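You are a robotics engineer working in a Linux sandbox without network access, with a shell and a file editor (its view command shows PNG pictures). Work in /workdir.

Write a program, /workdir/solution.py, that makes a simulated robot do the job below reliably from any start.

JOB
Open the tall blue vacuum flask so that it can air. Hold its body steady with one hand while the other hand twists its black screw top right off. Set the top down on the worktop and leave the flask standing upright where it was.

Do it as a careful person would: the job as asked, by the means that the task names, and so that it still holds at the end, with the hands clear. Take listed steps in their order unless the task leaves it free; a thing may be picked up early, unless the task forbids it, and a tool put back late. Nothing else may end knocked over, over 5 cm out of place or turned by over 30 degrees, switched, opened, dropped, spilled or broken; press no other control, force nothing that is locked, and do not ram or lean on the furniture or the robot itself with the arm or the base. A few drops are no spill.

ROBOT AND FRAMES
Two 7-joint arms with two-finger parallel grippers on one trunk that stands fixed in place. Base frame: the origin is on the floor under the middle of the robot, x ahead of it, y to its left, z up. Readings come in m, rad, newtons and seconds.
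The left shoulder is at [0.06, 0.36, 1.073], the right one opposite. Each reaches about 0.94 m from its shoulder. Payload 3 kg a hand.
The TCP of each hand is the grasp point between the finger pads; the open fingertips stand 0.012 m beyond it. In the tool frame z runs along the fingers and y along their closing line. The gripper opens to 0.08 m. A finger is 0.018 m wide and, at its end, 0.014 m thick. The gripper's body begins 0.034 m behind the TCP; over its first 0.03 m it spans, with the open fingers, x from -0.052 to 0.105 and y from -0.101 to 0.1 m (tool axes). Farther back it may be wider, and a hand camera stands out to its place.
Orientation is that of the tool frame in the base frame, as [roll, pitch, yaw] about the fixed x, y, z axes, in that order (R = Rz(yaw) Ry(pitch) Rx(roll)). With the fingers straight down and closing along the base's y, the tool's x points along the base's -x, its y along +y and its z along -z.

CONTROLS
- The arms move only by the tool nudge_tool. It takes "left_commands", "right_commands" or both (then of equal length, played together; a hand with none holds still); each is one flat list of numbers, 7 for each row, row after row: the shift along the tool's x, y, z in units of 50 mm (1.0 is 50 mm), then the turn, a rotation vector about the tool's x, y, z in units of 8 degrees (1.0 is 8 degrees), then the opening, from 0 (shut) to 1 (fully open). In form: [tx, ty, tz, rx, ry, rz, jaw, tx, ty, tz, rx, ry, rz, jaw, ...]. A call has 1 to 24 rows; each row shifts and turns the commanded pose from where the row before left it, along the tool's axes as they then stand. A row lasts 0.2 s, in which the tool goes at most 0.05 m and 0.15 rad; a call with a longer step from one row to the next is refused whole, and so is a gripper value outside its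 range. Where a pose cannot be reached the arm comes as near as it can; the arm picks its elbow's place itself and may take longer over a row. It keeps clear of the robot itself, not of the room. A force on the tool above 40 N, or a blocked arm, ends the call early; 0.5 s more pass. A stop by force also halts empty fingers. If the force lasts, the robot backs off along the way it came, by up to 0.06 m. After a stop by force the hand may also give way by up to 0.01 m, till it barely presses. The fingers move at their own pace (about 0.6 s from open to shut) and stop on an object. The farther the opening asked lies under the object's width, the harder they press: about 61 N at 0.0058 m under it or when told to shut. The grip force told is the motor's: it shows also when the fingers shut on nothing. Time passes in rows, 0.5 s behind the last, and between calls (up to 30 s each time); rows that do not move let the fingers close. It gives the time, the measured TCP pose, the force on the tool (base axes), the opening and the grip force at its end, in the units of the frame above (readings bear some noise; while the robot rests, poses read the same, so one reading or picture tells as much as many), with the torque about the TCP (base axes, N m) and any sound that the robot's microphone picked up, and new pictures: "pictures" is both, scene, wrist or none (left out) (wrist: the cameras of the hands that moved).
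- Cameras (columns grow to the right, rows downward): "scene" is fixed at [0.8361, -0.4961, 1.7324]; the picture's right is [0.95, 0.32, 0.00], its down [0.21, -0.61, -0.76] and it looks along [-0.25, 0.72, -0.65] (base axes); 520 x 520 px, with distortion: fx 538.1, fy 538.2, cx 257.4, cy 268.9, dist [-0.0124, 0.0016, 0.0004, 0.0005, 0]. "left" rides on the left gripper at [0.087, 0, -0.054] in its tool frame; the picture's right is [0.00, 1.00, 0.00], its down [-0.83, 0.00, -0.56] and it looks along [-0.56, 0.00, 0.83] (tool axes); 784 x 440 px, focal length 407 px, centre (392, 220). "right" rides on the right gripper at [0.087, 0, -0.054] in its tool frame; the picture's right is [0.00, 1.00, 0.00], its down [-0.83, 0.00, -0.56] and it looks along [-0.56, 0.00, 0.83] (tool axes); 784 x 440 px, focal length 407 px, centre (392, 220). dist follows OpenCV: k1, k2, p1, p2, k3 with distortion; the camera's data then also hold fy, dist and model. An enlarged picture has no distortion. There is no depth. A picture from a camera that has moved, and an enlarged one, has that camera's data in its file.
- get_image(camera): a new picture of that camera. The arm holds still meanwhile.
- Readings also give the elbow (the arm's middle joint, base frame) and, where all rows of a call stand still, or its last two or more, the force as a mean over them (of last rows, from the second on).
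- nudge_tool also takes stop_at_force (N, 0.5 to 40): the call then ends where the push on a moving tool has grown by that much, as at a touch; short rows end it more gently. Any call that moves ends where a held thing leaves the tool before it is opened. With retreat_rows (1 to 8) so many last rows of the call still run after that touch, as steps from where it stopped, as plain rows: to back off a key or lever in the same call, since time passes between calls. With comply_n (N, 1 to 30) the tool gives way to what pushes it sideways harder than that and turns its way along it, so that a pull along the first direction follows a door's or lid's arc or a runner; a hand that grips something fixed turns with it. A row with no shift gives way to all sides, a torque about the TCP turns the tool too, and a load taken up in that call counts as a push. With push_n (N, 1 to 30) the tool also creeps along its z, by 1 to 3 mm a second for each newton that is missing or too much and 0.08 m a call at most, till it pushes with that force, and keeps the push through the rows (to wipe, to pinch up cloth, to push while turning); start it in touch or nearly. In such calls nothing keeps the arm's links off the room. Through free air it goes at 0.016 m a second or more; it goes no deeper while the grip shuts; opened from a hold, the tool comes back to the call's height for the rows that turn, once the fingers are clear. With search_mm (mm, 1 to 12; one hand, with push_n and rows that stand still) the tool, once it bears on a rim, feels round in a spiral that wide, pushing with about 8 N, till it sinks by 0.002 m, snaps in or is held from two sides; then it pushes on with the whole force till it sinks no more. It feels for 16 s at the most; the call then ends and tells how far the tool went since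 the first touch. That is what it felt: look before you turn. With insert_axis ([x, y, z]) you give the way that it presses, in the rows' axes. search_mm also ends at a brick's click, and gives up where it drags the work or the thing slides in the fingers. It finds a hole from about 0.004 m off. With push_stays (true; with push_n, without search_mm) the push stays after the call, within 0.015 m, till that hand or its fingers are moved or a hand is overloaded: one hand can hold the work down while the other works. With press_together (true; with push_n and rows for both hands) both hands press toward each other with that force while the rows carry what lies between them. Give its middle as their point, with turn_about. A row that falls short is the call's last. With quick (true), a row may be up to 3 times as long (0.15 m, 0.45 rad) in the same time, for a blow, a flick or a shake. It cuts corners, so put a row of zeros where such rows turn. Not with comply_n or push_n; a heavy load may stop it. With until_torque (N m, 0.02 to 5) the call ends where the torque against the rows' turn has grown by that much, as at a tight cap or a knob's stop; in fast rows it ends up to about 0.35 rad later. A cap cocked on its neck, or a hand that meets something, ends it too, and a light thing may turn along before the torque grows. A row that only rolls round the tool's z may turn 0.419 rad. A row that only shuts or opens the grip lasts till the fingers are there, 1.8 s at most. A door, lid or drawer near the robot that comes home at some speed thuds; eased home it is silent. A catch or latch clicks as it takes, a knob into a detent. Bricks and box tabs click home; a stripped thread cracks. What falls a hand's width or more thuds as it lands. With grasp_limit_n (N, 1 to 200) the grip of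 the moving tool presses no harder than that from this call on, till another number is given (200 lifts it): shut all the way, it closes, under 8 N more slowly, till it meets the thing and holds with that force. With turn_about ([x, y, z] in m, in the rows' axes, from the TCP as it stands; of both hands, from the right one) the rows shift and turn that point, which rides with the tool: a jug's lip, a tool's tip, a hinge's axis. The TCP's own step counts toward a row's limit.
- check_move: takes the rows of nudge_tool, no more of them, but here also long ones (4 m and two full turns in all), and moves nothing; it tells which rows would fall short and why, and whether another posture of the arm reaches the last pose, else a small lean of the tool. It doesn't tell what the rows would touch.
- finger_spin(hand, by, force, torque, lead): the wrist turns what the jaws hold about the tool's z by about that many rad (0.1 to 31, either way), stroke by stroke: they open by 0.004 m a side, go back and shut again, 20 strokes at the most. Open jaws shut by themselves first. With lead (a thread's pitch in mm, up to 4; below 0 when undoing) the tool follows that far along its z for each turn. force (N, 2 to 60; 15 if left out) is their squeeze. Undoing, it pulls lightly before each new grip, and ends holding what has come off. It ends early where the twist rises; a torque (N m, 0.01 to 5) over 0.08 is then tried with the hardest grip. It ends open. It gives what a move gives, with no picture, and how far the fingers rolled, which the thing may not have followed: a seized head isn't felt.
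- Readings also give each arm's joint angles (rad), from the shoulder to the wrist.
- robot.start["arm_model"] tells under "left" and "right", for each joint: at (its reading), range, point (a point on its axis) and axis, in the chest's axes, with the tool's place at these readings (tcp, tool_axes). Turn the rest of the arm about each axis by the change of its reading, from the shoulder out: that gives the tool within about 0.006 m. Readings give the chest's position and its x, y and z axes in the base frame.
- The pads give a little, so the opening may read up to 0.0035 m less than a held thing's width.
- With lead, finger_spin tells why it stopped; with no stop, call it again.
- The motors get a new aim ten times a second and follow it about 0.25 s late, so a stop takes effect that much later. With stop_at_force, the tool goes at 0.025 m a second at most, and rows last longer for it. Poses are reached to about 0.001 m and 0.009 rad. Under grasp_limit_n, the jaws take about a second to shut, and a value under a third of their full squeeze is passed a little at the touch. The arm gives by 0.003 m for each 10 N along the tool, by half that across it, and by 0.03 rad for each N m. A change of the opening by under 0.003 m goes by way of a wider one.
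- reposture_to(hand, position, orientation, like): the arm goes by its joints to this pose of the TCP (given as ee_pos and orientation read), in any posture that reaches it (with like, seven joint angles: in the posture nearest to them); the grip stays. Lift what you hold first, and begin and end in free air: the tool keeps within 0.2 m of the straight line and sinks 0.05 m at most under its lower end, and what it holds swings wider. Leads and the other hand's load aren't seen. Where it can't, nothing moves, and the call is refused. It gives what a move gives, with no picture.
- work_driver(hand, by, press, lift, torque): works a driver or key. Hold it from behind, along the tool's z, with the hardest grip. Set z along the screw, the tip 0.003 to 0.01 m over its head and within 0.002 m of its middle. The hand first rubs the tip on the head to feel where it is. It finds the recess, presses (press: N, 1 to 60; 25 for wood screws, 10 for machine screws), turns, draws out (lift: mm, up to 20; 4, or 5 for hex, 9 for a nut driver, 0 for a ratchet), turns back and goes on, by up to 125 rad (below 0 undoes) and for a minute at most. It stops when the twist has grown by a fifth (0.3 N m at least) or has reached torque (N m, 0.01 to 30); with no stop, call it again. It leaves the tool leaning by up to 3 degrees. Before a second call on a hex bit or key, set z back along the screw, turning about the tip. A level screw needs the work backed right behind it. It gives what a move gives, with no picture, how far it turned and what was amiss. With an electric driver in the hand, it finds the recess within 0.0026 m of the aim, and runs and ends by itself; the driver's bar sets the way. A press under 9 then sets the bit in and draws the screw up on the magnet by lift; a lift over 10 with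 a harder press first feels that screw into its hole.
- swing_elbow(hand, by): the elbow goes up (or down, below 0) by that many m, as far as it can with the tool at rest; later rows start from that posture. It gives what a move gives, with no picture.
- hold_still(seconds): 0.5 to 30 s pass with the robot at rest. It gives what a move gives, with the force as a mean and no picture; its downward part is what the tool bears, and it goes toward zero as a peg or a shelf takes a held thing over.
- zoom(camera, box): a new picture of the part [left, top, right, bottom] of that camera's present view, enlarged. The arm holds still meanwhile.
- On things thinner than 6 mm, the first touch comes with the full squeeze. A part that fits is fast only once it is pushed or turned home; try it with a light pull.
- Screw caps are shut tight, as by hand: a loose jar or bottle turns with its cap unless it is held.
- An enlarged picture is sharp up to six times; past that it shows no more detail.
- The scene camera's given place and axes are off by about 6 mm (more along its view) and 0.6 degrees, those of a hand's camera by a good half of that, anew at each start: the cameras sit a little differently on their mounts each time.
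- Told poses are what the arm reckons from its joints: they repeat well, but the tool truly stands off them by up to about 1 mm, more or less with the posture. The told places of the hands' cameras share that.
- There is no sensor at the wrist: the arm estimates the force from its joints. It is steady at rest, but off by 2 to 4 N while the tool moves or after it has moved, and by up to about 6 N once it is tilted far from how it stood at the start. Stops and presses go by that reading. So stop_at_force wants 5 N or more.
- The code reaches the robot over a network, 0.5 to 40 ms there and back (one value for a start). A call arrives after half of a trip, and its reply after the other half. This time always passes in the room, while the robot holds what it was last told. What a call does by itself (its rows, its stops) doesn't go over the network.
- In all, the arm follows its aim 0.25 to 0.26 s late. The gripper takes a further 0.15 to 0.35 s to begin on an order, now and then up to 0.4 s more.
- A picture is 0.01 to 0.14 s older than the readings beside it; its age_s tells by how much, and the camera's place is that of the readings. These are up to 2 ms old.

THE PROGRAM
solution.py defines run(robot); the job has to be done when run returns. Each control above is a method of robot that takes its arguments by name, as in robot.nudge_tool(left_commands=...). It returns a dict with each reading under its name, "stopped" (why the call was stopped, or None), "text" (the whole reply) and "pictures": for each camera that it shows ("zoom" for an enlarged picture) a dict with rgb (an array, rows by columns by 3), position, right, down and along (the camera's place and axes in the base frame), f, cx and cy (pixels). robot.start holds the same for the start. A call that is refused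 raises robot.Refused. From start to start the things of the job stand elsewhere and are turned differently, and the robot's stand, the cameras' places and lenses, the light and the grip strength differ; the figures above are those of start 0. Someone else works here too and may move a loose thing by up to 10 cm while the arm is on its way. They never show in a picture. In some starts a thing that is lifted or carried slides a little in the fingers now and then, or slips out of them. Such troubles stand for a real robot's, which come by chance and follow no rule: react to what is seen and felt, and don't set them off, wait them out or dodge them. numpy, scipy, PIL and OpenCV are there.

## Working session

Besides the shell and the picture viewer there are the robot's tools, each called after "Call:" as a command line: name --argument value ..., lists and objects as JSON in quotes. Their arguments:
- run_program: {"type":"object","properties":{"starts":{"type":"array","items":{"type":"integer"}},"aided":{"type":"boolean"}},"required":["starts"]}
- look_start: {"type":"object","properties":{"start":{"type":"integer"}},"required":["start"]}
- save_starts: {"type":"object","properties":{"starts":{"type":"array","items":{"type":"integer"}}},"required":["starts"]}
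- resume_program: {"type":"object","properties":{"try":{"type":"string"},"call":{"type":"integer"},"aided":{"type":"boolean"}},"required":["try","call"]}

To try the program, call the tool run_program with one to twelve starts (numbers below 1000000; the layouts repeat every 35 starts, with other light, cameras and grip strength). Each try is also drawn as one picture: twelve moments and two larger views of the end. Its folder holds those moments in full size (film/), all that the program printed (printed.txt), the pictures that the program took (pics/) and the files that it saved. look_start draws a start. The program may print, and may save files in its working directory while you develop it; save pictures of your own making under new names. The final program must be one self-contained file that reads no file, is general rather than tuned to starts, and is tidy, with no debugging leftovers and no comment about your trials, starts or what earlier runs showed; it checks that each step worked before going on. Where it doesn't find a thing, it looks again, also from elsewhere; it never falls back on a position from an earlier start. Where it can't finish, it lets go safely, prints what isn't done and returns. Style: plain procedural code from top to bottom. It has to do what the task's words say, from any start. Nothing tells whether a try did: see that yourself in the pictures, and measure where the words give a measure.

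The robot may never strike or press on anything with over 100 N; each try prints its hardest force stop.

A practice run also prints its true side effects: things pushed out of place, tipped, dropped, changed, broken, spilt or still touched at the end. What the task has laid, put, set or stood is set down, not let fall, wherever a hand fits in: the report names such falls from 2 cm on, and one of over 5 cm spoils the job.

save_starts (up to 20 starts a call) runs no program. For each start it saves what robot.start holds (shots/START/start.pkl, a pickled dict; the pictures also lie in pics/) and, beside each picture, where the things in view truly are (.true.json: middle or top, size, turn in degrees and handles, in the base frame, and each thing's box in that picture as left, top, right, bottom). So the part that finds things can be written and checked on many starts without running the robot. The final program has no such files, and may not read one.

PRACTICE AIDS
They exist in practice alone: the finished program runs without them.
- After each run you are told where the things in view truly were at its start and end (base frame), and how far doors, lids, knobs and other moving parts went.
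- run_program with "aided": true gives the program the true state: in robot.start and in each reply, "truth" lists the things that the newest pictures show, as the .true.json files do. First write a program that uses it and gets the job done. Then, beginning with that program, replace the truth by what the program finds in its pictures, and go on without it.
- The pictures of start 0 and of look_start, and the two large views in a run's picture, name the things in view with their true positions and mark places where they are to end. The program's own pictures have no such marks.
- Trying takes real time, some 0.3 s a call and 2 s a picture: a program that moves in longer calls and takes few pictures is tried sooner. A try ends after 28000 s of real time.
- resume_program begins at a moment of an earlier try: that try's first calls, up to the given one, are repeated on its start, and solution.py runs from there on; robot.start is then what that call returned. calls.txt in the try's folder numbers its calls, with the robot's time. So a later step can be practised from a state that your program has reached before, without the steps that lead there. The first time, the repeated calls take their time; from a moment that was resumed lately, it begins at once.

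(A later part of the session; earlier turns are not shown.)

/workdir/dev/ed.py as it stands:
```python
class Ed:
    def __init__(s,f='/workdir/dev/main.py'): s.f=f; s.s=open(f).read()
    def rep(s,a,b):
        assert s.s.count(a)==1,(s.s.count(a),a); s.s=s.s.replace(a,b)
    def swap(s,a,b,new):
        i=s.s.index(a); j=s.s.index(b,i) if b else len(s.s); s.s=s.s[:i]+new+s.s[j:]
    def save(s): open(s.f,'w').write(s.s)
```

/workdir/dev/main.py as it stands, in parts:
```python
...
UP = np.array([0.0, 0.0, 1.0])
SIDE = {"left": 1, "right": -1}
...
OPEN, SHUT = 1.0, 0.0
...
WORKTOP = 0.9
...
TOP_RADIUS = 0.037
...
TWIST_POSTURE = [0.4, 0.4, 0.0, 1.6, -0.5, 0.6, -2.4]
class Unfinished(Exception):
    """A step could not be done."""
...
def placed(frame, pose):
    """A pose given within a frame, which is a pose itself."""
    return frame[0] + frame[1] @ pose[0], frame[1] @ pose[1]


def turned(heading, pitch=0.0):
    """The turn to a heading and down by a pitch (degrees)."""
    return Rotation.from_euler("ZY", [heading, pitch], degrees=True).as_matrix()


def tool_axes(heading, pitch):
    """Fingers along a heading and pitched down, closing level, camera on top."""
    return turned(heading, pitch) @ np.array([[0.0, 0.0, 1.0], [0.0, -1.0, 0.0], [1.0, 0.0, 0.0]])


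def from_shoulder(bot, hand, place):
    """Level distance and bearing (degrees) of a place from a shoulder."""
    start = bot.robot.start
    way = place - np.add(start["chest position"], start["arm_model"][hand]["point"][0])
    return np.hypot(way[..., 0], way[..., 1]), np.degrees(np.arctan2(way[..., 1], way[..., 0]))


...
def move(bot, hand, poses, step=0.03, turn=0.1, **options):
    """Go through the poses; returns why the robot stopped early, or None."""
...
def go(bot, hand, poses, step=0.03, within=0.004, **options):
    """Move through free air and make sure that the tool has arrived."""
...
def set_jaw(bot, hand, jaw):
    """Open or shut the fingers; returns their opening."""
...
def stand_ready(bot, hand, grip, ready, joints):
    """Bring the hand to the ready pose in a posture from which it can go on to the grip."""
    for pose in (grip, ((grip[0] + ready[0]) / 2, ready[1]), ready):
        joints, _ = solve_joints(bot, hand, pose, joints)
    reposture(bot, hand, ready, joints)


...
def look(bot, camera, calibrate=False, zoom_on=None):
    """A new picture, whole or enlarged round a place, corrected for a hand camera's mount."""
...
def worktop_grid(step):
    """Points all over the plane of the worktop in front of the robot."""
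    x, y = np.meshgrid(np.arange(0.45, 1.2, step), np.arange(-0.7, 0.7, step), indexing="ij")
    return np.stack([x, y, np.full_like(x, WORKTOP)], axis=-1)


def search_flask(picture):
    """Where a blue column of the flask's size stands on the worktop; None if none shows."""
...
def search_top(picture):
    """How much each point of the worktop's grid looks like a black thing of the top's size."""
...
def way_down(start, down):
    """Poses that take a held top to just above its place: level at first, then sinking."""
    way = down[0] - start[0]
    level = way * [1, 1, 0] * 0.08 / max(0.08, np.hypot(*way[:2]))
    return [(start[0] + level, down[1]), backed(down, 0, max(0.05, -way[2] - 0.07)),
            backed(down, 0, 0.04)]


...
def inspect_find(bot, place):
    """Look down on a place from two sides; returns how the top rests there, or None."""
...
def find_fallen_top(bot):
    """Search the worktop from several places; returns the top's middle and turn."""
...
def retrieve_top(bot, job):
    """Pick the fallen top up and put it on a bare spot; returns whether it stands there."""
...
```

Call:
resume_program --try "022_start213" --call 85 --aided true

```text
start 213: the program ran to its end; ended at 135 s after 5 calls; force stops 0; side effects: flask is still touched; picture: runs/025_start213/film.png
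truly, at the start (base frame, m): vacuum flask middle [0.711, 0.025, 1.026], turned -60.0 degrees; flask cup middle [0.711, 0.025, 1.132], turned -60.0 degrees
truly, at the end (base frame, m): vacuum flask middle [0.711, 0.025, 1.026], turned -61.0 degrees; flask cup middle [0.745, 0.183, 0.933], turned -38.0 degrees; teaspoon middle [0.97, 0.19, 0.907], turned -80.0 degrees; mug middle [1.01, 0.03, 0.947], turned -120.0 degrees; dish brush middle [0.94, -0.18, 0.92], turned -90.0 degrees; pan cupboard drawer middle [0.95, -0.083, 0.777], slid to 0.0 (shut 0.0, open 0.595); measuring jug middle [1.015, 0.4, 0.972], turned -70.0 degrees; kitchen scale tare button middle [0.949, 0.535, 0.919], slid to -0.0 (shut 0.0, open 0.002)
truly, parts that move: pan cupboard drawer slides from 0 (shut) to 595 (open) mm: 0 at the start, 0 to 0 on the way, 0 at the end; kitchen scale tare button slides from 0 (shut) to 2 (open) mm: -0 at the start, -0 to -0 on the way, -0 at the end; dial turns from 0 (shut) to 355 (open) degrees: 0 at the start, 0 to 0 on the way, 0 at the end; top drawer unit drawer slides from 0 (shut) to 595 (open) mm: 0 at the start, 0 to 0 on the way, 0 at the end
start 131.4 [0.7113, 0.0255, 1.2178] 0.072 54.9 [([0.711, 0.025, 1.027], -61.0, 0), ([0.711, 0.025, 1.205], -44.0, 0)] None
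carry 134.2 [0.7518, 0.1952, 1.0635] 0.0 37.1 [([0.711, 0.025, 1.027], -61.0, 0), ([0.745, 0.183, 0.933], -38.0, 0)] stopped in row 12 (left hand): the held thing left the tool; the commanded pose is now the measured one
 134.2 [0.7518, 0.1952, 1.0635] 0.0 37.1 [([0.711, 0.025, 1.027], -61.0, 0), ([0.745, 0.183, 0.933], -38.0, 0)] None
 134.2 [0.7518, 0.1952, 1.0635] 0.0 37.1 [([0.711, 0.025, 1.026], -61.0, 0), ([0.745, 0.183, 0.933], -38.0, 0)] None
 134.2 [0.7518, 0.1952, 1.0635] 0.0 37.1 [([0.711, 0.025, 1.027], -61.0, 0), ([0.745, 0.183, 0.933], -38.0, 0)] None
 134.2 [0.7518, 0.1952, 1.0635] 0.0 37.1 [([0.711, 0.025, 1.026], -61.0, 0), ([0.745, 0.183, 0.933], -38.0, 0)] None
```

```bash
cd /workdir/dev && cat > e27.py <<'EOF'
from ed import Ed
e = Ed()
e.swap("def worktop_grid(", "def search_flask(", '''def worktop_grid(step, width=0.7):
    """Points all over the plane of the worktop in front of the robot."""
    x, y = np.meshgrid(np.arange(0.45, 1.2, step), np.arange(-width, width, step), indexing="ij")
    return np.stack([x, y, np.full_like(x, WORKTOP)], axis=-1)


''')
e.rep('''def search_top(picture):
    """How much each point of the worktop's grid looks like a black thing of the top's size."""
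    middles = worktop_grid(0.005).reshape(-1, 3) + TOP_RADIUS * UP
''', '''def search_top(picture, places):
    """How much each of the places on the worktop looks like a black thing of the top's size."""
    middles = places + TOP_RADIUS * UP
''')
e.swap("    pictures = []\n    for aside in", "        pictures.append(look(bot, hand, zoom_on", '''    level = np.clip(place[1], -0.62, 0.62)
    aside = np.copysign(0.2, 0.3 * SIDE[hand] - level)
    pictures = []
    for view in ([place[0] - 0.1, level, WORKTOP + 0.37],
                 [place[0] - 0.16, level + aside, WORKTOP + 0.37]):
        distance, bearing = from_shoulder(bot, hand, view)
        pose = view - max(0, distance - 0.8) * turned(bearing)[:, 0], tool_axes(bearing, 45)
        stand_ready(bot, hand, pose, pose, TWIST_POSTURE)
''')
e.swap("def find_fallen_top(", "def retrieve_top(", '''def find_fallen_top(bot):
    """Search the worktop from several places; returns the top's middle and turn."""
    grid = worktop_grid(0.005, 0.95).reshape(-1, 3)
    untried = np.minimum(*(from_shoulder(bot, hand, grid)[0] for hand in SIDE)) < 1.0
    for ahead, outward in ((0.1, -0.05), (0.16, -0.27), (0.16, 0.15), (0.0, -0.15)):
        scores = np.zeros(len(grid))
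        for hand in SIDE:
            parked = bot.aim[hand]
            move(bot, hand, [(parked[0] + [ahead, outward * SIDE[hand], 0.0], parked[1])])
            scores = np.maximum(scores, untried * search_top(look(bot, hand), grid))
            go(bot, hand, [parked])
        if scores.max() > 0.6:
            top = inspect_find(bot, grid[scores.argmax()])
            if top:
                return top
            untried &= np.linalg.norm(grid - grid[scores.argmax()], axis=1) > 0.06
    raise Unfinished("the top is nowhere to be seen within reach on the worktop")


''')
e.save()
EOF
python3 e27.py; cd ..; cat > dev/x4.py <<'EOF'


# ======== development: let the top fall on purpose, far out, to practise the recovery
_set_down = set_down; DROPPED = []
def set_down(bot, hand, grip, puts):
    if DROPPED: return _set_down(bot, hand, grip, puts)
    DROPPED.append(1)
    rng = np.random.default_rng(int(bot.aim[hand][0][0] * 1e6))
    down = placed(puts[0], grip)
    y = rng.uniform(0.45, 0.55) if hand == 'left' else -rng.uniform(0.6, 0.82)
    p = np.r_[down[0][0] - 0.01, y, down[0][2] + 0.1]
    b = from_shoulder(bot, hand, p)[1]
    a = tool_axes(b, 35)
    move(bot, hand, way_down(bot.aim[hand], down)[:2] + [(p, a)])
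    move(bot, hand, [(p, a @ Rotation.from_rotvec([0, 0, rng.uniform(-0.6, 0.6)]).as_matrix())])
    set_jaw(bot, hand, OPEN)
    move(bot, hand, [(p + 0.2 * UP, a)])
    return False
EOF
cat dev/main.py dev/x4.py dev/wrap.py > solution.py
```

```text
(no output)
```

Call:
run_program --starts '[2,5,11,12,20,24,4,6,18,26]' --aided true

```text
start 2: the program ran to its end; ended at 432 s after 275 calls; force stops 0; side effects: none; picture: runs/026_start2/film.png
truly, at the start (base frame, m): vacuum flask middle [0.772, -0.048, 1.026], turned 34.0 degrees; flask cup middle [0.772, -0.048, 1.132], turned 34.0 degrees
truly, at the end (base frame, m): vacuum flask middle [0.772, -0.048, 1.026], turned 34.0 degrees
truly, parts that move: pan cupboard drawer slides from 0 (shut) to 595 (open) mm: 0 at the start, 0 to 0 on the way, 0 at the end; dial turns from 0 (shut) to 355 (open) degrees: 0 at the start, 0 to 0 on the way, 0 at the end; kitchen scale tare button slides from 0 (shut) to 2 (open) mm: -0 at the start, -0 to -0 on the way, -0 at the end
The top has slipped; looking for it to take it anew.
Setback: the top is not to be seen on the flask
Setback: the top is nowhere to be seen within reach on the worktop
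Setback: the top is nowhere to be seen within reach on the worktop
Setback: the top is nowhere to be seen within reach on the worktop
Not done: the top is not set down

start 5: the program ran to its end; ended at 318 s after 200 calls; force stops 0; side effects: flask/cap on the floor; picture: runs/026_start5/film.png
truly, at the start (base frame, m): vacuum flask middle [0.758, -0.076, 1.026], turned -158.0 degrees; flask cup middle [0.758, -0.076, 1.132], turned -158.0 degrees
truly, at the end (base frame, m): vacuum flask middle [0.758, -0.076, 1.026], turned -158.0 degrees
truly, parts that move: pan cupboard drawer slides from 0 (shut) to 595 (open) mm: 0 at the start, 0 to 0 on the way, 0 at the end; store cupboard drawer slides from 0 (shut) to 595 (open) mm: 0 at the start, 0 to 0 on the way, 0 at the end; kitchen scale tare button slides from 0 (shut) to 2 (open) mm: -0 at the start, -0 to -0 on the way, -0 at the end
The top has slipped; looking for it to take it anew.
Setback: the top is not to be seen on the flask
Setback: the top is nowhere to be seen within reach on the worktop
Setback: the top is nowhere to be seen within reach on the worktop
Setback: the top is nowhere to be seen within reach on the worktop
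Not done: the top is not set down

start 11: the program ran to its end; ended at 238 s after 141 calls; force stops 0; side effects: none; picture: runs/026_start11/film.png
truly, at the start (base frame, m): vacuum flask middle [0.703, -0.204, 1.026], turned -63.0 degrees; flask cup middle [0.703, -0.204, 1.132], turned -63.0 degrees
truly, at the end (base frame, m): vacuum flask middle [0.703, -0.204, 1.026], turned -64.0 degrees
truly, parts that move: pan cupboard drawer slides from 0 (shut) to 595 (open) mm: 0 at the start, 0 to 0 on the way, 0 at the end; store cupboard drawer slides from 0 (shut) to 595 (open) mm: 0 at the start, 0 to 0 on the way, 0 at the end
The top has slipped; looking for it to take it anew.
Setback: the top is not to be seen on the flask
Done: the flask stands open where it was, and its top stands on the worktop.

start 12: the program ran to its end; ended at 226 s after 139 calls; force stops 0; side effects: none; picture: runs/026_start12/film.png
truly, at the start (base frame, m): vacuum flask middle [0.695, -0.124, 1.026], turned 41.0 degrees; flask cup middle [0.695, -0.124, 1.132], turned 41.0 degrees
truly, at the end (base frame, m): vacuum flask middle [0.692, -0.124, 1.026], turned 43.0 degrees
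truly, parts that move: pan cupboard drawer slides from 0 (shut) to 595 (open) mm: 0 at the start, 0 to 0 on the way, 0 at the end; store cupboard drawer slides from 0 (shut) to 595 (open) mm: 0 at the start, 0 to 0 on the way, 0 at the end
The top has slipped; looking for it to take it anew.
Setback: the top is not to be seen on the flask
Done: the flask stands open where it was, and its top stands on the worktop.

start 20: the program ran to its end; ended at 242 s after 153 calls; force stops 0; side effects: none; picture: runs/026_start20/film.png
truly, at the start (base frame, m): vacuum flask middle [0.786, -0.073, 1.026], turned -161.0 degrees; flask cup middle [0.786, -0.073, 1.132], turned -161.0 degrees
truly, at the end (base frame, m): vacuum flask middle [0.785, -0.074, 1.026], turned -161.0 degrees
truly, parts that move: pan cupboard drawer slides from 0 (shut) to 595 (open) mm: 0 at the start, 0 to 0 on the way, 0 at the end; store cupboard drawer slides from 0 (shut) to 595 (open) mm: 0 at the start, 0 to 0 on the way, 0 at the end
The top has slipped; looking for it to take it anew.
Setback: the top is not to be seen on the flask
Done: the flask stands open where it was, and its top stands on the worktop.

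start 24: the program ran to its end; ended at 227 s after 138 calls; force stops 0; side effects: none; picture: runs/026_start24/film.png
truly, at the start (base frame, m): vacuum flask middle [0.691, -0.142, 1.026], turned 169.0 degrees; flask cup middle [0.691, -0.142, 1.132], turned 169.0 degrees
truly, at the end (base frame, m): vacuum flask middle [0.691, -0.142, 1.026], turned 169.0 degrees
truly, parts that move: pan cupboard drawer slides from 0 (shut) to 595 (open) mm: 0 at the start, 0 to 0 on the way, 0 at the end; store cupboard drawer slides from 0 (shut) to 595 (open) mm: 0 at the start, 0 to 0 on the way, 0 at the end
The top has slipped; looking for it to take it anew.
Setback: the top is not to be seen on the flask
Done: the flask stands open where it was, and its top stands on the worktop.

start 4: the program ran to its end; ended at 414 s after 241 calls; force stops 0; side effects: none; picture: runs/026_start4/film.png
truly, at the start (base frame, m): vacuum flask middle [0.691, 0.005, 1.026], turned 97.0 degrees; flask cup middle [0.691, 0.005, 1.132], turned 97.0 degrees
truly, at the end (base frame, m): vacuum flask middle [0.691, 0.005, 1.026], turned 97.0 degrees
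truly, parts that move: pan cupboard drawer slides from 0 (shut) to 595 (open) mm: 0 at the start, 0 to 0 on the way, 0 at the end; kitchen scale tare button slides from 0 (shut) to 2 (open) mm: -0 at the start, -0 to -0 on the way, -0 at the end; top drawer unit drawer slides from 0 (shut) to 595 (open) mm: 0 at the start, 0 to 0 on the way, 0 at the end; switch turns from 0 (shut) to 14 (open) degrees: 0 at the start, 0 to 0 on the way, 0 at the end; dial turns from 0 (shut) to 355 (open) degrees: 0 at the start, 0 to 0 on the way, 0 at the end; second drawer unit drawer slides from 0 (shut) to 595 (open) mm: 0 at the start, 0 to 0 on the way, 0 at the end
The top has slipped; looking for it to take it anew.
Setback: the top is not to be seen on the flask
Setback: the left hand cannot reach its place
Setback: the left hand cannot reach its place
Setback: stopped in row 2 (left hand): the force on the tool changed by as much as was asked; the commanded pose now lies on the row's line, as far along as the tool got
Setback: stopped in row 12 (left hand): the force on the tool changed by as much as was asked; the commanded pose now lies on the row's line, as far along as the tool got
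Setback: stopped in row 12 (left hand): the force on the tool changed by as much as was asked; the commanded pose now lies on the row's line, as far along as the tool got
Not done: the top is not set down

start 6: the program ran to its end; ended at 248 s after 153 calls; force stops 0; side effects: none; picture: runs/026_start6/film.png
truly, at the start (base frame, m): vacuum flask middle [0.716, 0.088, 1.026], turned 32.0 degrees; flask cup middle [0.716, 0.088, 1.132], turned 32.0 degrees
truly, at the end (base frame, m): vacuum flask middle [0.712, 0.087, 1.026], turned 34.0 degrees
truly, parts that move: pan cupboard drawer slides from 0 (shut) to 595 (open) mm: 0 at the start, 0 to 0 on the way, 0 at the end; dial turns from 0 (shut) to 355 (open) degrees: 0 at the start, 0 to 0 on the way, 0 at the end; kitchen scale tare button slides from 0 (shut) to 2 (open) mm: -0 at the start, -0 to -0 on the way, -0 at the end; top drawer unit drawer slides from 0 (shut) to 595 (open) mm: 0 at the start, 0 to 0 on the way, 0 at the end; second drawer unit drawer slides from 0 (shut) to 595 (open) mm: 0 at the start, 0 to 0 on the way, 0 at the end
The top has slipped; looking for it to take it anew.
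The top has slipped; looking for it to take it anew.
Setback: the top is not to be seen on the flask
Done: the flask stands open where it was, and its top stands on the worktop.

start 18: the program ran to its end; ended at 414 s after 255 calls; force stops 0; side effects: flask/cap on the floor; picture: runs/026_start18/film.png
truly, at the start (base frame, m): vacuum flask middle [0.785, 0.178, 1.026], turned 14.0 degrees; flask cup middle [0.785, 0.178, 1.132], turned 14.0 degrees
truly, at the end (base frame, m): vacuum flask middle [0.786, 0.178, 1.026], turned 13.0 degrees
truly, parts that move: pan cupboard drawer slides from 0 (shut) to 595 (open) mm: 0 at the start, 0 to 0 on the way, 0 at the end; dial turns from 0 (shut) to 355 (open) degrees: 0 at the start, 0 to 0 on the way, 0 at the end; kitchen scale tare button slides from 0 (shut) to 2 (open) mm: -0 at the start, -0 to -0 on the way, -0 at the end; top drawer unit drawer slides from 0 (shut) to 595 (open) mm: 0 at the start, 0 to 0 on the way, 0 at the end
The top has slipped; looking for it to take it anew.
Setback: the top is not to be seen on the flask
Setback: the top is nowhere to be seen within reach on the worktop
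Setback: the top is nowhere to be seen within reach on the worktop
Setback: the top is nowhere to be seen within reach on the worktop
Not done: the top is not set down

start 26: the program ran to its end; ended at 221 s after 138 calls; force stops 0; side effects: none; picture: runs/026_start26/film.png
truly, at the start (base frame, m): vacuum flask middle [0.76, 0.165, 1.026], turned -107.0 degrees; flask cup middle [0.76, 0.165, 1.132], turned -107.0 degrees
truly, at the end (base frame, m): vacuum flask middle [0.759, 0.164, 1.026], turned -106.0 degrees
truly, parts that move: pan cupboard drawer slides from 0 (shut) to 595 (open) mm: 0 at the start, 0 to 0 on the way, 0 at the end; dial turns from 0 (shut) to 355 (open) degrees: 0 at the start, 0 to 0 on the way, 0 at the end; top drawer unit drawer slides from 0 (shut) to 595 (open) mm: 0 at the start, 0 to 0 on the way, 0 at the end; kitchen scale tare button slides from 0 (shut) to 2 (open) mm: -0 at the start, -0 to -0 on the way, -0 at the end; second drawer unit drawer slides from 0 (shut) to 595 (open) mm: 0 at the start, 0 to 0 on the way, 0 at the end
The top has slipped; looking for it to take it anew.
Setback: the top is not to be seen on the flask
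Done: the flask stands open where it was, and its top stands on the worktop.
```

```bash
cd /workdir && wc -l dev/main.py && sed -n 1,520p dev/main.py
```

```text
994 dev/main.py
"""Unscrew the black top of the blue vacuum flask and stand it on the worktop.

The farther hand holds the body from the side. The nearer hand grips the top at a slant and
swings round the flask's axis, stroke by stroke, until a light pull finds the top free.
The flask is barely narrower than the open jaws, so each grip is lined up with the hand's own
camera, whose mount is first measured against the finger pads in its picture.
A top that slips from the fingers is looked for, on the neck and on the worktop, and taken anew.
"""
from types import SimpleNamespace

import cv2
import numpy as np
from scipy.ndimage import distance_transform_edt, map_coordinates
from scipy.optimize import least_squares
from scipy.spatial.transform import Rotation

UP = np.array([0.0, 0.0, 1.0])
SIDE = {"left": 1, "right": -1}
OTHER = {"left": "right", "right": "left"}
OPEN, SHUT = 1.0, 0.0

# Sizes in metres. A profile lists (radius, height) from the foot of the flask or rim of the top.
WORKTOP = 0.9
RADIUS = 0.0378
BODY_PROFILE = [(RADIUS, 0.012), (RADIUS, 0.192)]
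TOP_PROFILE = [(0.037, 0.0), (0.037, 0.01), (0.0346, 0.0575), (0.034, 0.0608),
               (0.0321, 0.0635), (0.0294, 0.0654), (0.0261, 0.066)]
TOP_RADIUS = 0.037
MOUTH_RADIUS = 0.0302
TOP_HEIGHT = 0.066
TOP_SEAT = 0.199
NECK_HEIGHT = 0.253
CARRY_HEIGHT = NECK_HEIGHT + 0.018
HOLD_HEIGHT = 0.085
PALM = 0.034
RISE_PER_DEGREE = 0.004 / 360

# Outline of one open finger pad in a hand camera's axes (right, down, along).
PAD = np.array([[50.8, 29.8, 98.5], [40.0, 29.8, 98.5], [40.0, 32.6, 101.1], [40.0, 34.1, 99.9],
                [40.0, 36.8, 104.1], [40.0, 39.5, 105.5], [40.0, 43.0, 105.0], [40.0, 45.6, 102.3],
                [40.0, 45.2, 96.7], [40.0, 48.2, 98.3], [40.0, 51.7, 93.2], [48.1, 51.9, 93.2],
                [48.7, 37.8, 84.0], [49.7, 37.6, 84.0]]) / 1000

# Balls (x, y, z, radius in the tool's axes) that fill a hand: fingers, palm, camera and wrist.
HAND = np.array([[0, y, -5, 18] for y in (-48, 48)] + [[0, y, -62, 37] for y in range(-80, 81, 40)]
                + [[87, 0, -60, 35], [0, 0, -120, 50], [0, 0, -200, 60]]) / 1000

# Joint angles near which elbow, wrist and camera all stay above the hand.
HOLD_POSTURE = [0.25, 0.9, 0.3, 1.2, 2.05, 0.7, 0.6]
TWIST_POSTURE = [0.4, 0.4, 0.0, 1.6, -0.5, 0.6, -2.4]


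class Unfinished(Exception):
    """A step could not be done."""


# ---------------------------------------------------------------- moving

def measured(bot, hand):
    """The tool's pose as (position, rotation matrix)."""
    return (np.array(bot.now[hand + "_ee_pos"]),
            Rotation.from_euler("xyz", bot.now[hand + "_orientation"]).as_matrix())


def backed(pose, back, up=0.0):
    """The pose drawn back along the fingers and raised."""
    return pose[0] - back * pose[1][:, 2] + up * UP, pose[1]


def at_height(pose, height):
    return np.r_[pose[0][:2], height], pose[1]


def placed(frame, pose):
    """A pose given within a frame, which is a pose itself."""
    return frame[0] + frame[1] @ pose[0], frame[1] @ pose[1]


def turned(heading, pitch=0.0):
    """The turn to a heading and down by a pitch (degrees)."""
    return Rotation.from_euler("ZY", [heading, pitch], degrees=True).as_matrix()


def tool_axes(heading, pitch):
    """Fingers along a heading and pitched down, closing level, camera on top."""
    return turned(heading, pitch) @ np.array([[0.0, 0.0, 1.0], [0.0, -1.0, 0.0], [1.0, 0.0, 0.0]])


def from_shoulder(bot, hand, place):
    """Level distance and bearing (degrees) of a place from a shoulder."""
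    start = bot.robot.start
    way = place - np.add(start["chest position"], start["arm_model"][hand]["point"][0])
    return np.hypot(way[..., 0], way[..., 1]), np.degrees(np.arctan2(way[..., 1], way[..., 0]))


def rows_through(bot, hand, poses, step, turn):
    """Rows that lead from the commanded pose through the given ones."""
    here, axes = bot.aim[hand]
    rows = []
    for there, wanted in poses:
        spin = Rotation.from_matrix(axes.T @ wanted).as_rotvec()
        count = int(max(np.linalg.norm(there - here) / step, np.linalg.norm(spin) / turn)) + 1
        for _ in range(count):
            shift = axes.T @ (there - here) / count
            rows.append([*(shift / 0.05), *(spin / count / np.radians(8)), bot.jaw[hand]])
            axes = axes @ Rotation.from_rotvec(spin / count).as_matrix()
        here = there
    return np.array(rows)


def move(bot, hand, poses, step=0.03, turn=0.1, **options):
    """Go through the poses; returns why the robot stopped early, or None."""
    rows = rows_through(bot, hand, poses, step, turn)
    for first in range(0, len(rows), 24):
        commands = {hand + "_commands": rows[first:first + 24].ravel().tolist()}
        bot.now.update(bot.robot.nudge_tool(**commands, **options))
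        if bot.now["stopped"]:
            bot.aim[hand] = measured(bot, hand)
            return bot.now["stopped"]
    bot.aim[hand] = poses[-1]
    return None


def go(bot, hand, poses, step=0.03, within=0.004, **options):
    """Move through free air and make sure that the tool has arrived."""
    for _ in range(3):
        stop = move(bot, hand, poses, step, **options)
        if stop:
            raise Unfinished(stop)
        miss = np.linalg.norm(measured(bot, hand)[0] - poses[-1][0])
        if miss < within:
            return
        bot.aim[hand], poses = measured(bot, hand), poses[-1:]
    if miss > 0.004:
        raise Unfinished(f"the {hand} hand cannot reach its place")


def reaches(bot, hand, poses):
    """Whether the arm can follow the poses from where it is."""
    rows = rows_through(bot, hand, poses, 0.1, 0.3)
    reply = bot.robot.check_move(**{hand + "_commands": rows.ravel().tolist()})
    return "would fall short" not in reply["text"]


def set_jaw(bot, hand, jaw):
    """Open or shut the fingers; returns their opening."""
    bot.jaw[hand] = jaw
    move(bot, hand, [bot.aim[hand]])
    if jaw == OPEN:
        bot.aim[hand] = measured(bot, hand)
        if bot.now[hand + "_gripper_width"] < 0.079:
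            bot.now.update(bot.robot.hold_still(seconds=1.0))
    return bot.now[hand + "_gripper_width"]


def holds(bot, hand):
    """Whether the fingers are shut on something as wide as the flask or its top."""
    return bot.jaw[hand] == SHUT and 0.058 < bot.now[hand + "_gripper_width"] < 0.078


def arm_shape(bot, hand, joints):
    """Each joint's point and axis, and the tool's pose, at these joint angles."""
    model = bot.robot.start["arm_model"][hand]
    turn, shift = np.eye(3), np.array(bot.robot.start["chest position"])
    points, axes = [], []
    for point, axis, angle in zip(np.array(model["point"]), np.array(model["axis"]),
                                  np.subtract(joints, model["at"])):
        points.append(turn @ point + shift)
        axes.append(turn @ axis)
        turn = turn @ cv2.Rodrigues(axis * angle)[0]
        shift = points[-1] - turn @ point
    return points, axes, (turn @ model["tcp"] + shift, turn @ np.transpose(model["tool_axes"]))


def solve_joints(bot, hand, pose, joints):
    """Joint angles near the given ones for a pose, and by how much they miss it."""
    low, high = (np.array(bot.robot.start["arm_model"][hand]["range"]) + [0.05, -0.05]).T
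    low[3] = 0.55
    for _ in range(40):
        points, axes, (tcp, tool) = arm_shape(bot, hand, joints)
        miss = np.r_[pose[0] - tcp, 0.3 * Rotation.from_matrix(pose[1] @ tool.T).as_rotvec()]
        if np.linalg.norm(miss) < 2e-4:
            break
        jacobian = np.vstack([np.cross(axes, tcp - points).T, 0.3 * np.transpose(axes)])
        change = jacobian.T @ np.linalg.solve(jacobian @ jacobian.T + 1e-4 * np.eye(6), miss)
        joints = np.clip(joints + change * min(1, 0.3 / np.abs(change).max()), low, high)
    return joints, np.linalg.norm(miss)


def hand_balls(pose):
    return np.c_[pose[0] + HAND[:, :3] @ pose[1].T, HAND[:, 3]]


def flask_balls(foot):
    heights = np.linspace(0, NECK_HEIGHT - 0.02, 12)
    return np.array([[*(foot + height * UP), RADIUS + 0.007] for height in heights])


def keeps_clear(pose, obstacles, forearm=()):
    """Whether a hand in this pose, and points of its forearm, stay off worktop and obstacles."""
    balls = np.vstack([hand_balls(pose), *([*point, 0.07] for point in forearm)])
    gaps = np.linalg.norm(balls[:, None, :3] - obstacles[:, :3], axis=2) - obstacles[:, 3]
    return (np.minimum(gaps.min(axis=1), balls[:, 2] - WORKTOP) - balls[:, 3]).min() > 0.004


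def rehearse(bot, hand, joints, poses, obstacles):
    """Joint angles at the end of a path; None if the arm would fall short or touch on the way."""
    for (here, axes), (there, wanted) in zip(poses, poses[1:]):
        spin = Rotation.from_matrix(axes.T @ wanted).as_rotvec()
        count = int(max(np.linalg.norm(there - here) / 0.04, np.linalg.norm(spin) / 0.25)) + 2
        for part in np.linspace(0, 1, count):
            pose = here + part * (there - here), axes @ cv2.Rodrigues(part * spin)[0]
            joints, miss = solve_joints(bot, hand, pose, joints)
            elbow, wrist = arm_shape(bot, hand, joints)[0][3:5]
            if miss > 0.001 or not keeps_clear(pose, obstacles, np.linspace(elbow, wrist, 8)):
                return None
    return list(joints)


def reposture(bot, hand, pose, joints):
    """Swing the arm to a pose in free air, in the posture nearest to the joint angles."""
    bot.now.update(bot.robot.reposture_to(
        hand=hand, position=pose[0].tolist(), like=[float(angle) for angle in joints],
        orientation=Rotation.from_matrix(pose[1]).as_euler("xyz").tolist()))
    bot.aim[hand] = measured(bot, hand)
    if bot.now["stopped"]:
        raise Unfinished(bot.now["stopped"])
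    bot.aim[hand] = pose


def stand_ready(bot, hand, grip, ready, joints):
    """Bring the hand to the ready pose in a posture from which it can go on to the grip."""
    for pose in (grip, ((grip[0] + ready[0]) / 2, ready[1]), ready):
        joints, _ = solve_joints(bot, hand, pose, joints)
    reposture(bot, hand, ready, joints)


# ---------------------------------------------------------------- seeing

def camera_axes(picture):
    return np.array([picture["right"], picture["down"], picture["along"]]).T


def pixels(picture, local):
    """Pixel places of points given in the camera's axes."""
    flat = local[..., :2] / np.maximum(local[..., 2:], 1e-3)
    return flat * picture["f"] + [picture["cx"] - 0.5, picture["cy"] - 0.5]


def project(picture, points):
    return pixels(picture, (points - picture["position"]) @ camera_axes(picture))


def sample(image, places):
    """Image values at pixel places; NaN outside the picture."""
    return map_coordinates(image, [places[..., 1], places[..., 0]], order=1, cval=np.nan)


def colours(picture):
    """Smoothed red, green and blue planes; NaN where the hand's own fingers hide the view."""
    rgb = cv2.GaussianBlur(picture["rgb"].astype(np.float32), (0, 0), 0.9)
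    for finger in picture.get("fingers", []):
        cv2.fillConvexPoly(rgb, finger, (np.nan,) * 3)
    return np.moveaxis(rgb, 2, 0)


def darkness(picture):
    return -np.log(colours(picture).mean(axis=0) + 60)


def blueness(picture):
    red, _, blue = colours(picture)
    return (blue - red) / (blue + red + 15)


def blackness(picture):
    return darkness(picture) - 0.7 * np.maximum(blueness(picture) - 0.05, 0)


def along_outline(picture, corners, gap):
    """Points every few pixels along a polygon in the camera's axes, with outward normals."""
    places = pixels(picture, corners)
    sides = np.roll(places, -1, axis=0) - places
    lengths = np.linalg.norm(sides, axis=1) + 1e-9
    starts = np.r_[0, np.cumsum(lengths)]
    stops = np.linspace(0, starts[-1], int(np.clip(starts[-1] / gap, 20, 600)) + 2)[1:-1]
    side = np.searchsorted(starts, stops) - 1
    part = ((stops - starts[side]) / lengths[side])[:, None]
    first, second = corners[side], np.roll(corners, -1, axis=0)[side]
    part = part * first[:, 2:] / (part * first[:, 2:] + (1 - part) * second[:, 2:])
    sense = np.sign(cv2.contourArea(places.astype(np.float32), True))
    normals = sense * sides[side, ::-1] * [1, -1] / lengths[side, None]
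    return first + part * (second - first), normals


def measure_mount(picture):
    """Shift and roll of the open finger pads from where the told camera would see them."""
    image = darkness(picture)
    pads = [along_outline(picture, PAD * [side, 1, 1], 4) for side in (-1, 1)]
    points, normals = (np.vstack(part) for part in zip(*pads))
    mount = np.zeros(4)
    for step, shifts, rolls, width in ((0.001, 10, 0, 4), (0.0004, 3, 2, 2), (0.0001, 3, 2, 1)):
        span = np.arange(-shifts, shifts + 1) * step
        roll = np.arange(-rolls, rolls + 1) * step * 15
        trials = mount + np.stack(np.meshgrid(span, span, 2 * span, roll), -1).reshape(-1, 1, 4)
        places = pixels(picture, points + trials[..., :3] + trials[..., 3:] * np.cross(UP, points))
        contrast = sample(image, places - width * normals) - sample(image, places + width * normals)
        scores = np.nan_to_num(np.tanh(contrast / 0.4)).mean(axis=1)
        mount = trials[scores.argmax(), 0]
    return scores.max(), mount


def look(bot, camera, calibrate=False, zoom_on=None):
    """A new picture, whole or enlarged round a place, corrected for a hand camera's mount."""
    picture = bot.robot.get_image(camera=camera)["pictures"][camera]
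    if zoom_on is not None:
        middle = np.clip(project(picture, zoom_on), 80, np.array(picture["rgb"].shape[1::-1]) - 80)
        box = np.r_[middle - 80, middle + 80].astype(int).tolist()
        picture = bot.robot.zoom(camera=camera, box=box)["pictures"]["zoom"]
    if camera == "scene":
        return picture
    if calibrate:
        bot.mount[camera] = max(bot.mount[camera], measure_mount(picture), key=lambda m: m[0])
    mount = bot.mount[camera][1]
    axes = camera_axes(picture) @ Rotation.from_rotvec(-mount[3] * UP).as_matrix()
    finger = np.array([[0.037, 0.028, 0.099], [0.057, 0.028, 0.099], [0.09, 0.07, 0.099],
                       [0.036, 0.07, 0.099]])
    fingers = [pixels(picture, finger * [side, 1, 1] + mount[:3]).astype(np.int32)
               for side in (-1, 1)]
    return dict(picture, position=picture["position"] - axes @ mount[:3], right=axes[:, 0],
                down=axes[:, 1], along=axes[:, 2], fingers=fingers)


def solid(profile):
    """Points on an upright solid of revolution."""
    angles = np.linspace(0, 2 * np.pi, 90, endpoint=False)
    return np.array([(r * np.cos(a), r * np.sin(a), z) for r, z in profile for a in angles])


def silhouette(picture, points, gap=5):
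    """Points on the outline of a convex solid, with outward normals in the picture."""
    local = (points - picture["position"]) @ camera_axes(picture)
    hull = cv2.convexHull(pixels(picture, local).astype(np.float32), returnPoints=False)[:, 0]
    outline, normals = along_outline(picture, local[hull], gap)
    return outline @ np.linalg.inv(camera_axes(picture)) + picture["position"], normals


def fit_outline(picture, image, shape, place, contrast, height_doubt, band=(-1.0, 1.0)):
    """Shift a solid until its outline, within a band of heights, lies on falling edges.

    Returns its place and the share of the visible outline that then lies on an edge.
    """
    height = place[2]
    for reach in (25, 10, 4, 3):
        outline, normals = silhouette(picture, shape + place)
        places, outline = project(picture, outline), outline - place
        offsets = np.arange(-reach - 1.5, reach + 1.6, 0.5)
        across = sample(image, places[:, None] + offsets[:, None] * normals[:, None])
        fall = np.nan_to_num(across[:, :-6] - across[:, 6:])
        edges = places + offsets[3:-3][fall.argmax(axis=1), None] * normals
        seen = (np.isfinite(sample(image, places))
                & (outline[:, 2] > band[0]) & (outline[:, 2] < band[1]))
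        used = seen & (fall.max(axis=1) > contrast)
        if used.sum() < 10:
            return place, 0.0

        def misses(trial):
            gaps = (project(picture, outline[used] + trial) - edges[used]) * normals[used]
            return np.r_[gaps.sum(axis=1), np.full(20, (trial[2] - height) / height_doubt)]

        best = least_squares(misses, place, loss="cauchy", f_scale=max(1, reach / 5),
                             x_scale=0.001, bounds=(place - 0.03, place + 0.03))
        place = best.x
    return place, np.sum(np.abs(best.fun[:-20]) < 1.5) / seen.sum()


def fit_body(picture, foot):
    """The middle of the flask's foot, refined from a nearby guess; None if it is not there."""
    ceiling = min(BODY_PROFILE[1][1], picture["position"][2] - WORKTOP)
    shape = solid([BODY_PROFILE[0], (RADIUS, ceiling)])
    place, share = fit_outline(picture, blueness(picture), shape, foot, 0.04, 0.0003,
                               (0.02, ceiling - 0.005))
    return np.r_[place[:2], WORKTOP] if share > 0.65 else None


def fit_top(picture, guesses):
    """The middle of the upright top's rim, refined from guesses; None if it is not there."""
    image, shape = blackness(picture), solid(TOP_PROFILE)
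    fits = [fit_outline(picture, image, shape, guess, 0.06, 0.02) for guess in guesses]
    place, share = max(fits, key=lambda fit: fit[1])
    return place if share > 0.5 else None


def mean_seen(values, least):
    """Mean of each row's visible values; NaN where fewer than that share is visible."""
    count = np.isfinite(values).sum(axis=1)
    return np.nansum(values, axis=1) / np.where(count > least * values.shape[1], count, np.nan)


def worktop_grid(step, width=0.7):
    """Points all over the plane of the worktop in front of the robot."""
    x, y = np.meshgrid(np.arange(0.45, 1.2, step), np.arange(-width, width, step), indexing="ij")
    return np.stack([x, y, np.full_like(x, WORKTOP)], axis=-1)


def search_flask(picture):
    """Where a blue column of the flask's size stands on the worktop; None if none shows."""
    feet = worktop_grid(0.005).reshape(-1, 3)
    toward = (picture["position"] - feet) * [1, 1, 0]
    toward /= np.linalg.norm(toward, axis=1, keepdims=True) + 1e-9
    image = blueness(picture)
    image = np.clip((image - np.nanmedian(image) - 0.12) / 0.15, 0, 1)

    def blue_share(angles, radius, heights, least):
        ways = [np.cos(a) * toward + np.sin(a) * np.cross(UP, toward) for a in np.radians(angles)]
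        points = np.stack([feet + radius * way + z * UP for way in ways for z in heights], axis=1)
        return mean_seen(sample(image, project(picture, points)), least)

    heights = np.linspace(0.02, 0.188, 7)
    inside = np.nan_to_num(blue_share((-55, 0, 55), RADIUS, heights, 0.25))
    beside = np.nan_to_num(blue_share((-90, 90), 1.2 * RADIUS, heights, 0.25), nan=1.0)
    ends = np.nan_to_num(blue_share((-30, 0, 30), RADIUS, (0.0, 0.206, 0.215), 0.0))
    scores = inside - beside - 0.3 * ends
    return feet[scores.argmax()] if scores.max() > 0.75 else None


def search_top(picture, places):
    """How much each of the places on the worktop looks like a black thing of the top's size."""
    middles = places + TOP_RADIUS * UP
    toward = picture["position"] - middles
    across = np.cross(toward, picture["down"])
    across, upward = (way / np.linalg.norm(way, axis=1, keepdims=True)
                      for way in (across, np.cross(toward, across)))
    dark, blue = (image - np.nanmedian(image) for image in (darkness(picture), blueness(picture)))
    image = np.clip((dark - 0.2) / 0.25, 0, 1) * (blue > -0.08) * (blue < 0.25)

    def black_share(radii):
        points = np.stack([middles + radius * (np.cos(a) * across + np.sin(a) * upward)
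                           for radius in radii for a in np.radians(range(0, 360, 30))], axis=1)
        return mean_seen(sample(image, project(picture, points)), 0.55)

    return np.nan_to_num(black_share((0.015, 0.03)) - black_share((0.056,)))


def match_loose_top(picture, image, middle, turn):
    """How well the outline and mouth of the top, so turned, meet edges near a place, and where."""
    shape, mouth = ((solid(profile) - TOP_HEIGHT / 2 * UP) @ turn.T
                    for profile in (TOP_PROFILE, [(MOUTH_RADIUS, 0.0)]))
    middle = np.r_[middle[:2], WORKTOP - shape[:, 2].min()]
    sight = middle - picture["position"]
    parts = [shape, mouth] if sight @ turn[:, 2] > 0.4 * np.linalg.norm(sight) else [shape]
    for step in (0.003, 0.001, 0.0003):
        outlines = [silhouette(picture, part + middle, 3) for part in parts]
        points, normals = (np.vstack(part) for part in zip(*outlines))
        shifts = step * np.array([(x, y, 0) for x in range(-7, 8) for y in range(-7, 8)])
        places = project(picture, points + shifts[:, None])
        width = max(2.0, step * picture["f"] / np.linalg.norm(sight))
        contrast = sample(image, places - width * normals) - sample(image, places + width * normals)
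        scores = np.nan_to_num(mean_seen(np.tanh(contrast / 0.1), 0.5))
        middle = middle + shifts[scores.argmax()]
    return scores.max() - 0.3 * unevenness(picture, image, middle, turn), middle


def unevenness(picture, image, middle, turn):
    """How much the top's side changes in shade along a supposed axis; little if it is true."""
    sight = middle - picture["position"]
    ring = solid([(TOP_RADIUS - 0.001, 0.0)]) @ turn.T
    ring = middle + ring[ring @ sight < -0.45 * TOP_RADIUS * np.linalg.norm(sight)]
    lines = ring[:, None] + np.outer(np.linspace(-0.025, 0.02, 6), turn[:, 2])
    changes = np.tanh(sample(image, project(picture, lines)).std(axis=1) / 0.1)
    return np.nansum(changes) / max(len(changes), 1)


def fit_loose_top(pictures, middle, turns):
    """The middle and turn with which the top rests on the worktop; None if it is not there."""
    images = [blackness(picture) + 3 * np.clip(blueness(picture), -0.2, 0.02)
              for picture in pictures]
    fits = []
    for turn in turns:
        scores, middles = zip(*(match_loose_top(picture, image, middle, turn)
                                for picture, image in zip(pictures, images)))
        discord = np.linalg.norm(middles[0] - middles[-1])
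        fits.append((np.mean(scores) - 10 * discord, middles[0], turn))
    score, middle, turn = max(fits, key=lambda fit: fit[0])
    return (middle, turn) if score > 0.28 else None


def find_flask(bot, cameras):
    """The flask's rough place; if no camera shows it, the hands look from elsewhere."""
    for outward in (0.0, 0.12, -0.17):
        for camera in cameras:
            if outward and camera != "scene":
                here, axes = bot.aim[camera]
                move(bot, camera, [(here + [-0.04, outward * SIDE[camera], 0.05], axes)])
            foot = search_flask(look(bot, camera))
            if foot is not None:
                return foot
    raise Unfinished("the flask is nowhere to be seen")


def blur(image, size):
    return cv2.GaussianBlur(image, (0, 0), size)


def worktop_room(pictures):
    """Grid points of the worktop and how far each lies from its edge or from any thing on it.

    Two pictures from different places are laid onto the worktop's plane. Their grain matches
    only where a surface lies in that plane; flat things on it stand out by colour or contrast.
    """
    step = 0.0025
    grid = worktop_grid(step)
    views = np.array([[np.log(sample(plane, project(picture, grid)) + 15)
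                       for plane in colours(picture)] for picture in pictures])
    seen = np.isfinite(views).all(axis=(0, 1))
    views = np.where(np.isfinite(views), views, np.nanmedian(views, axis=(2, 3), keepdims=True))
    first, second = (np.tanh((blur(light, 0.7) - blur(light, 2.5)) / 0.02)
                     for light in views.mean(axis=1))
    match = blur(first * second, 5) / blur((first ** 2 + second ** 2) / 2 + 0.02, 5)
    level = seen & (match > 0.5)
```

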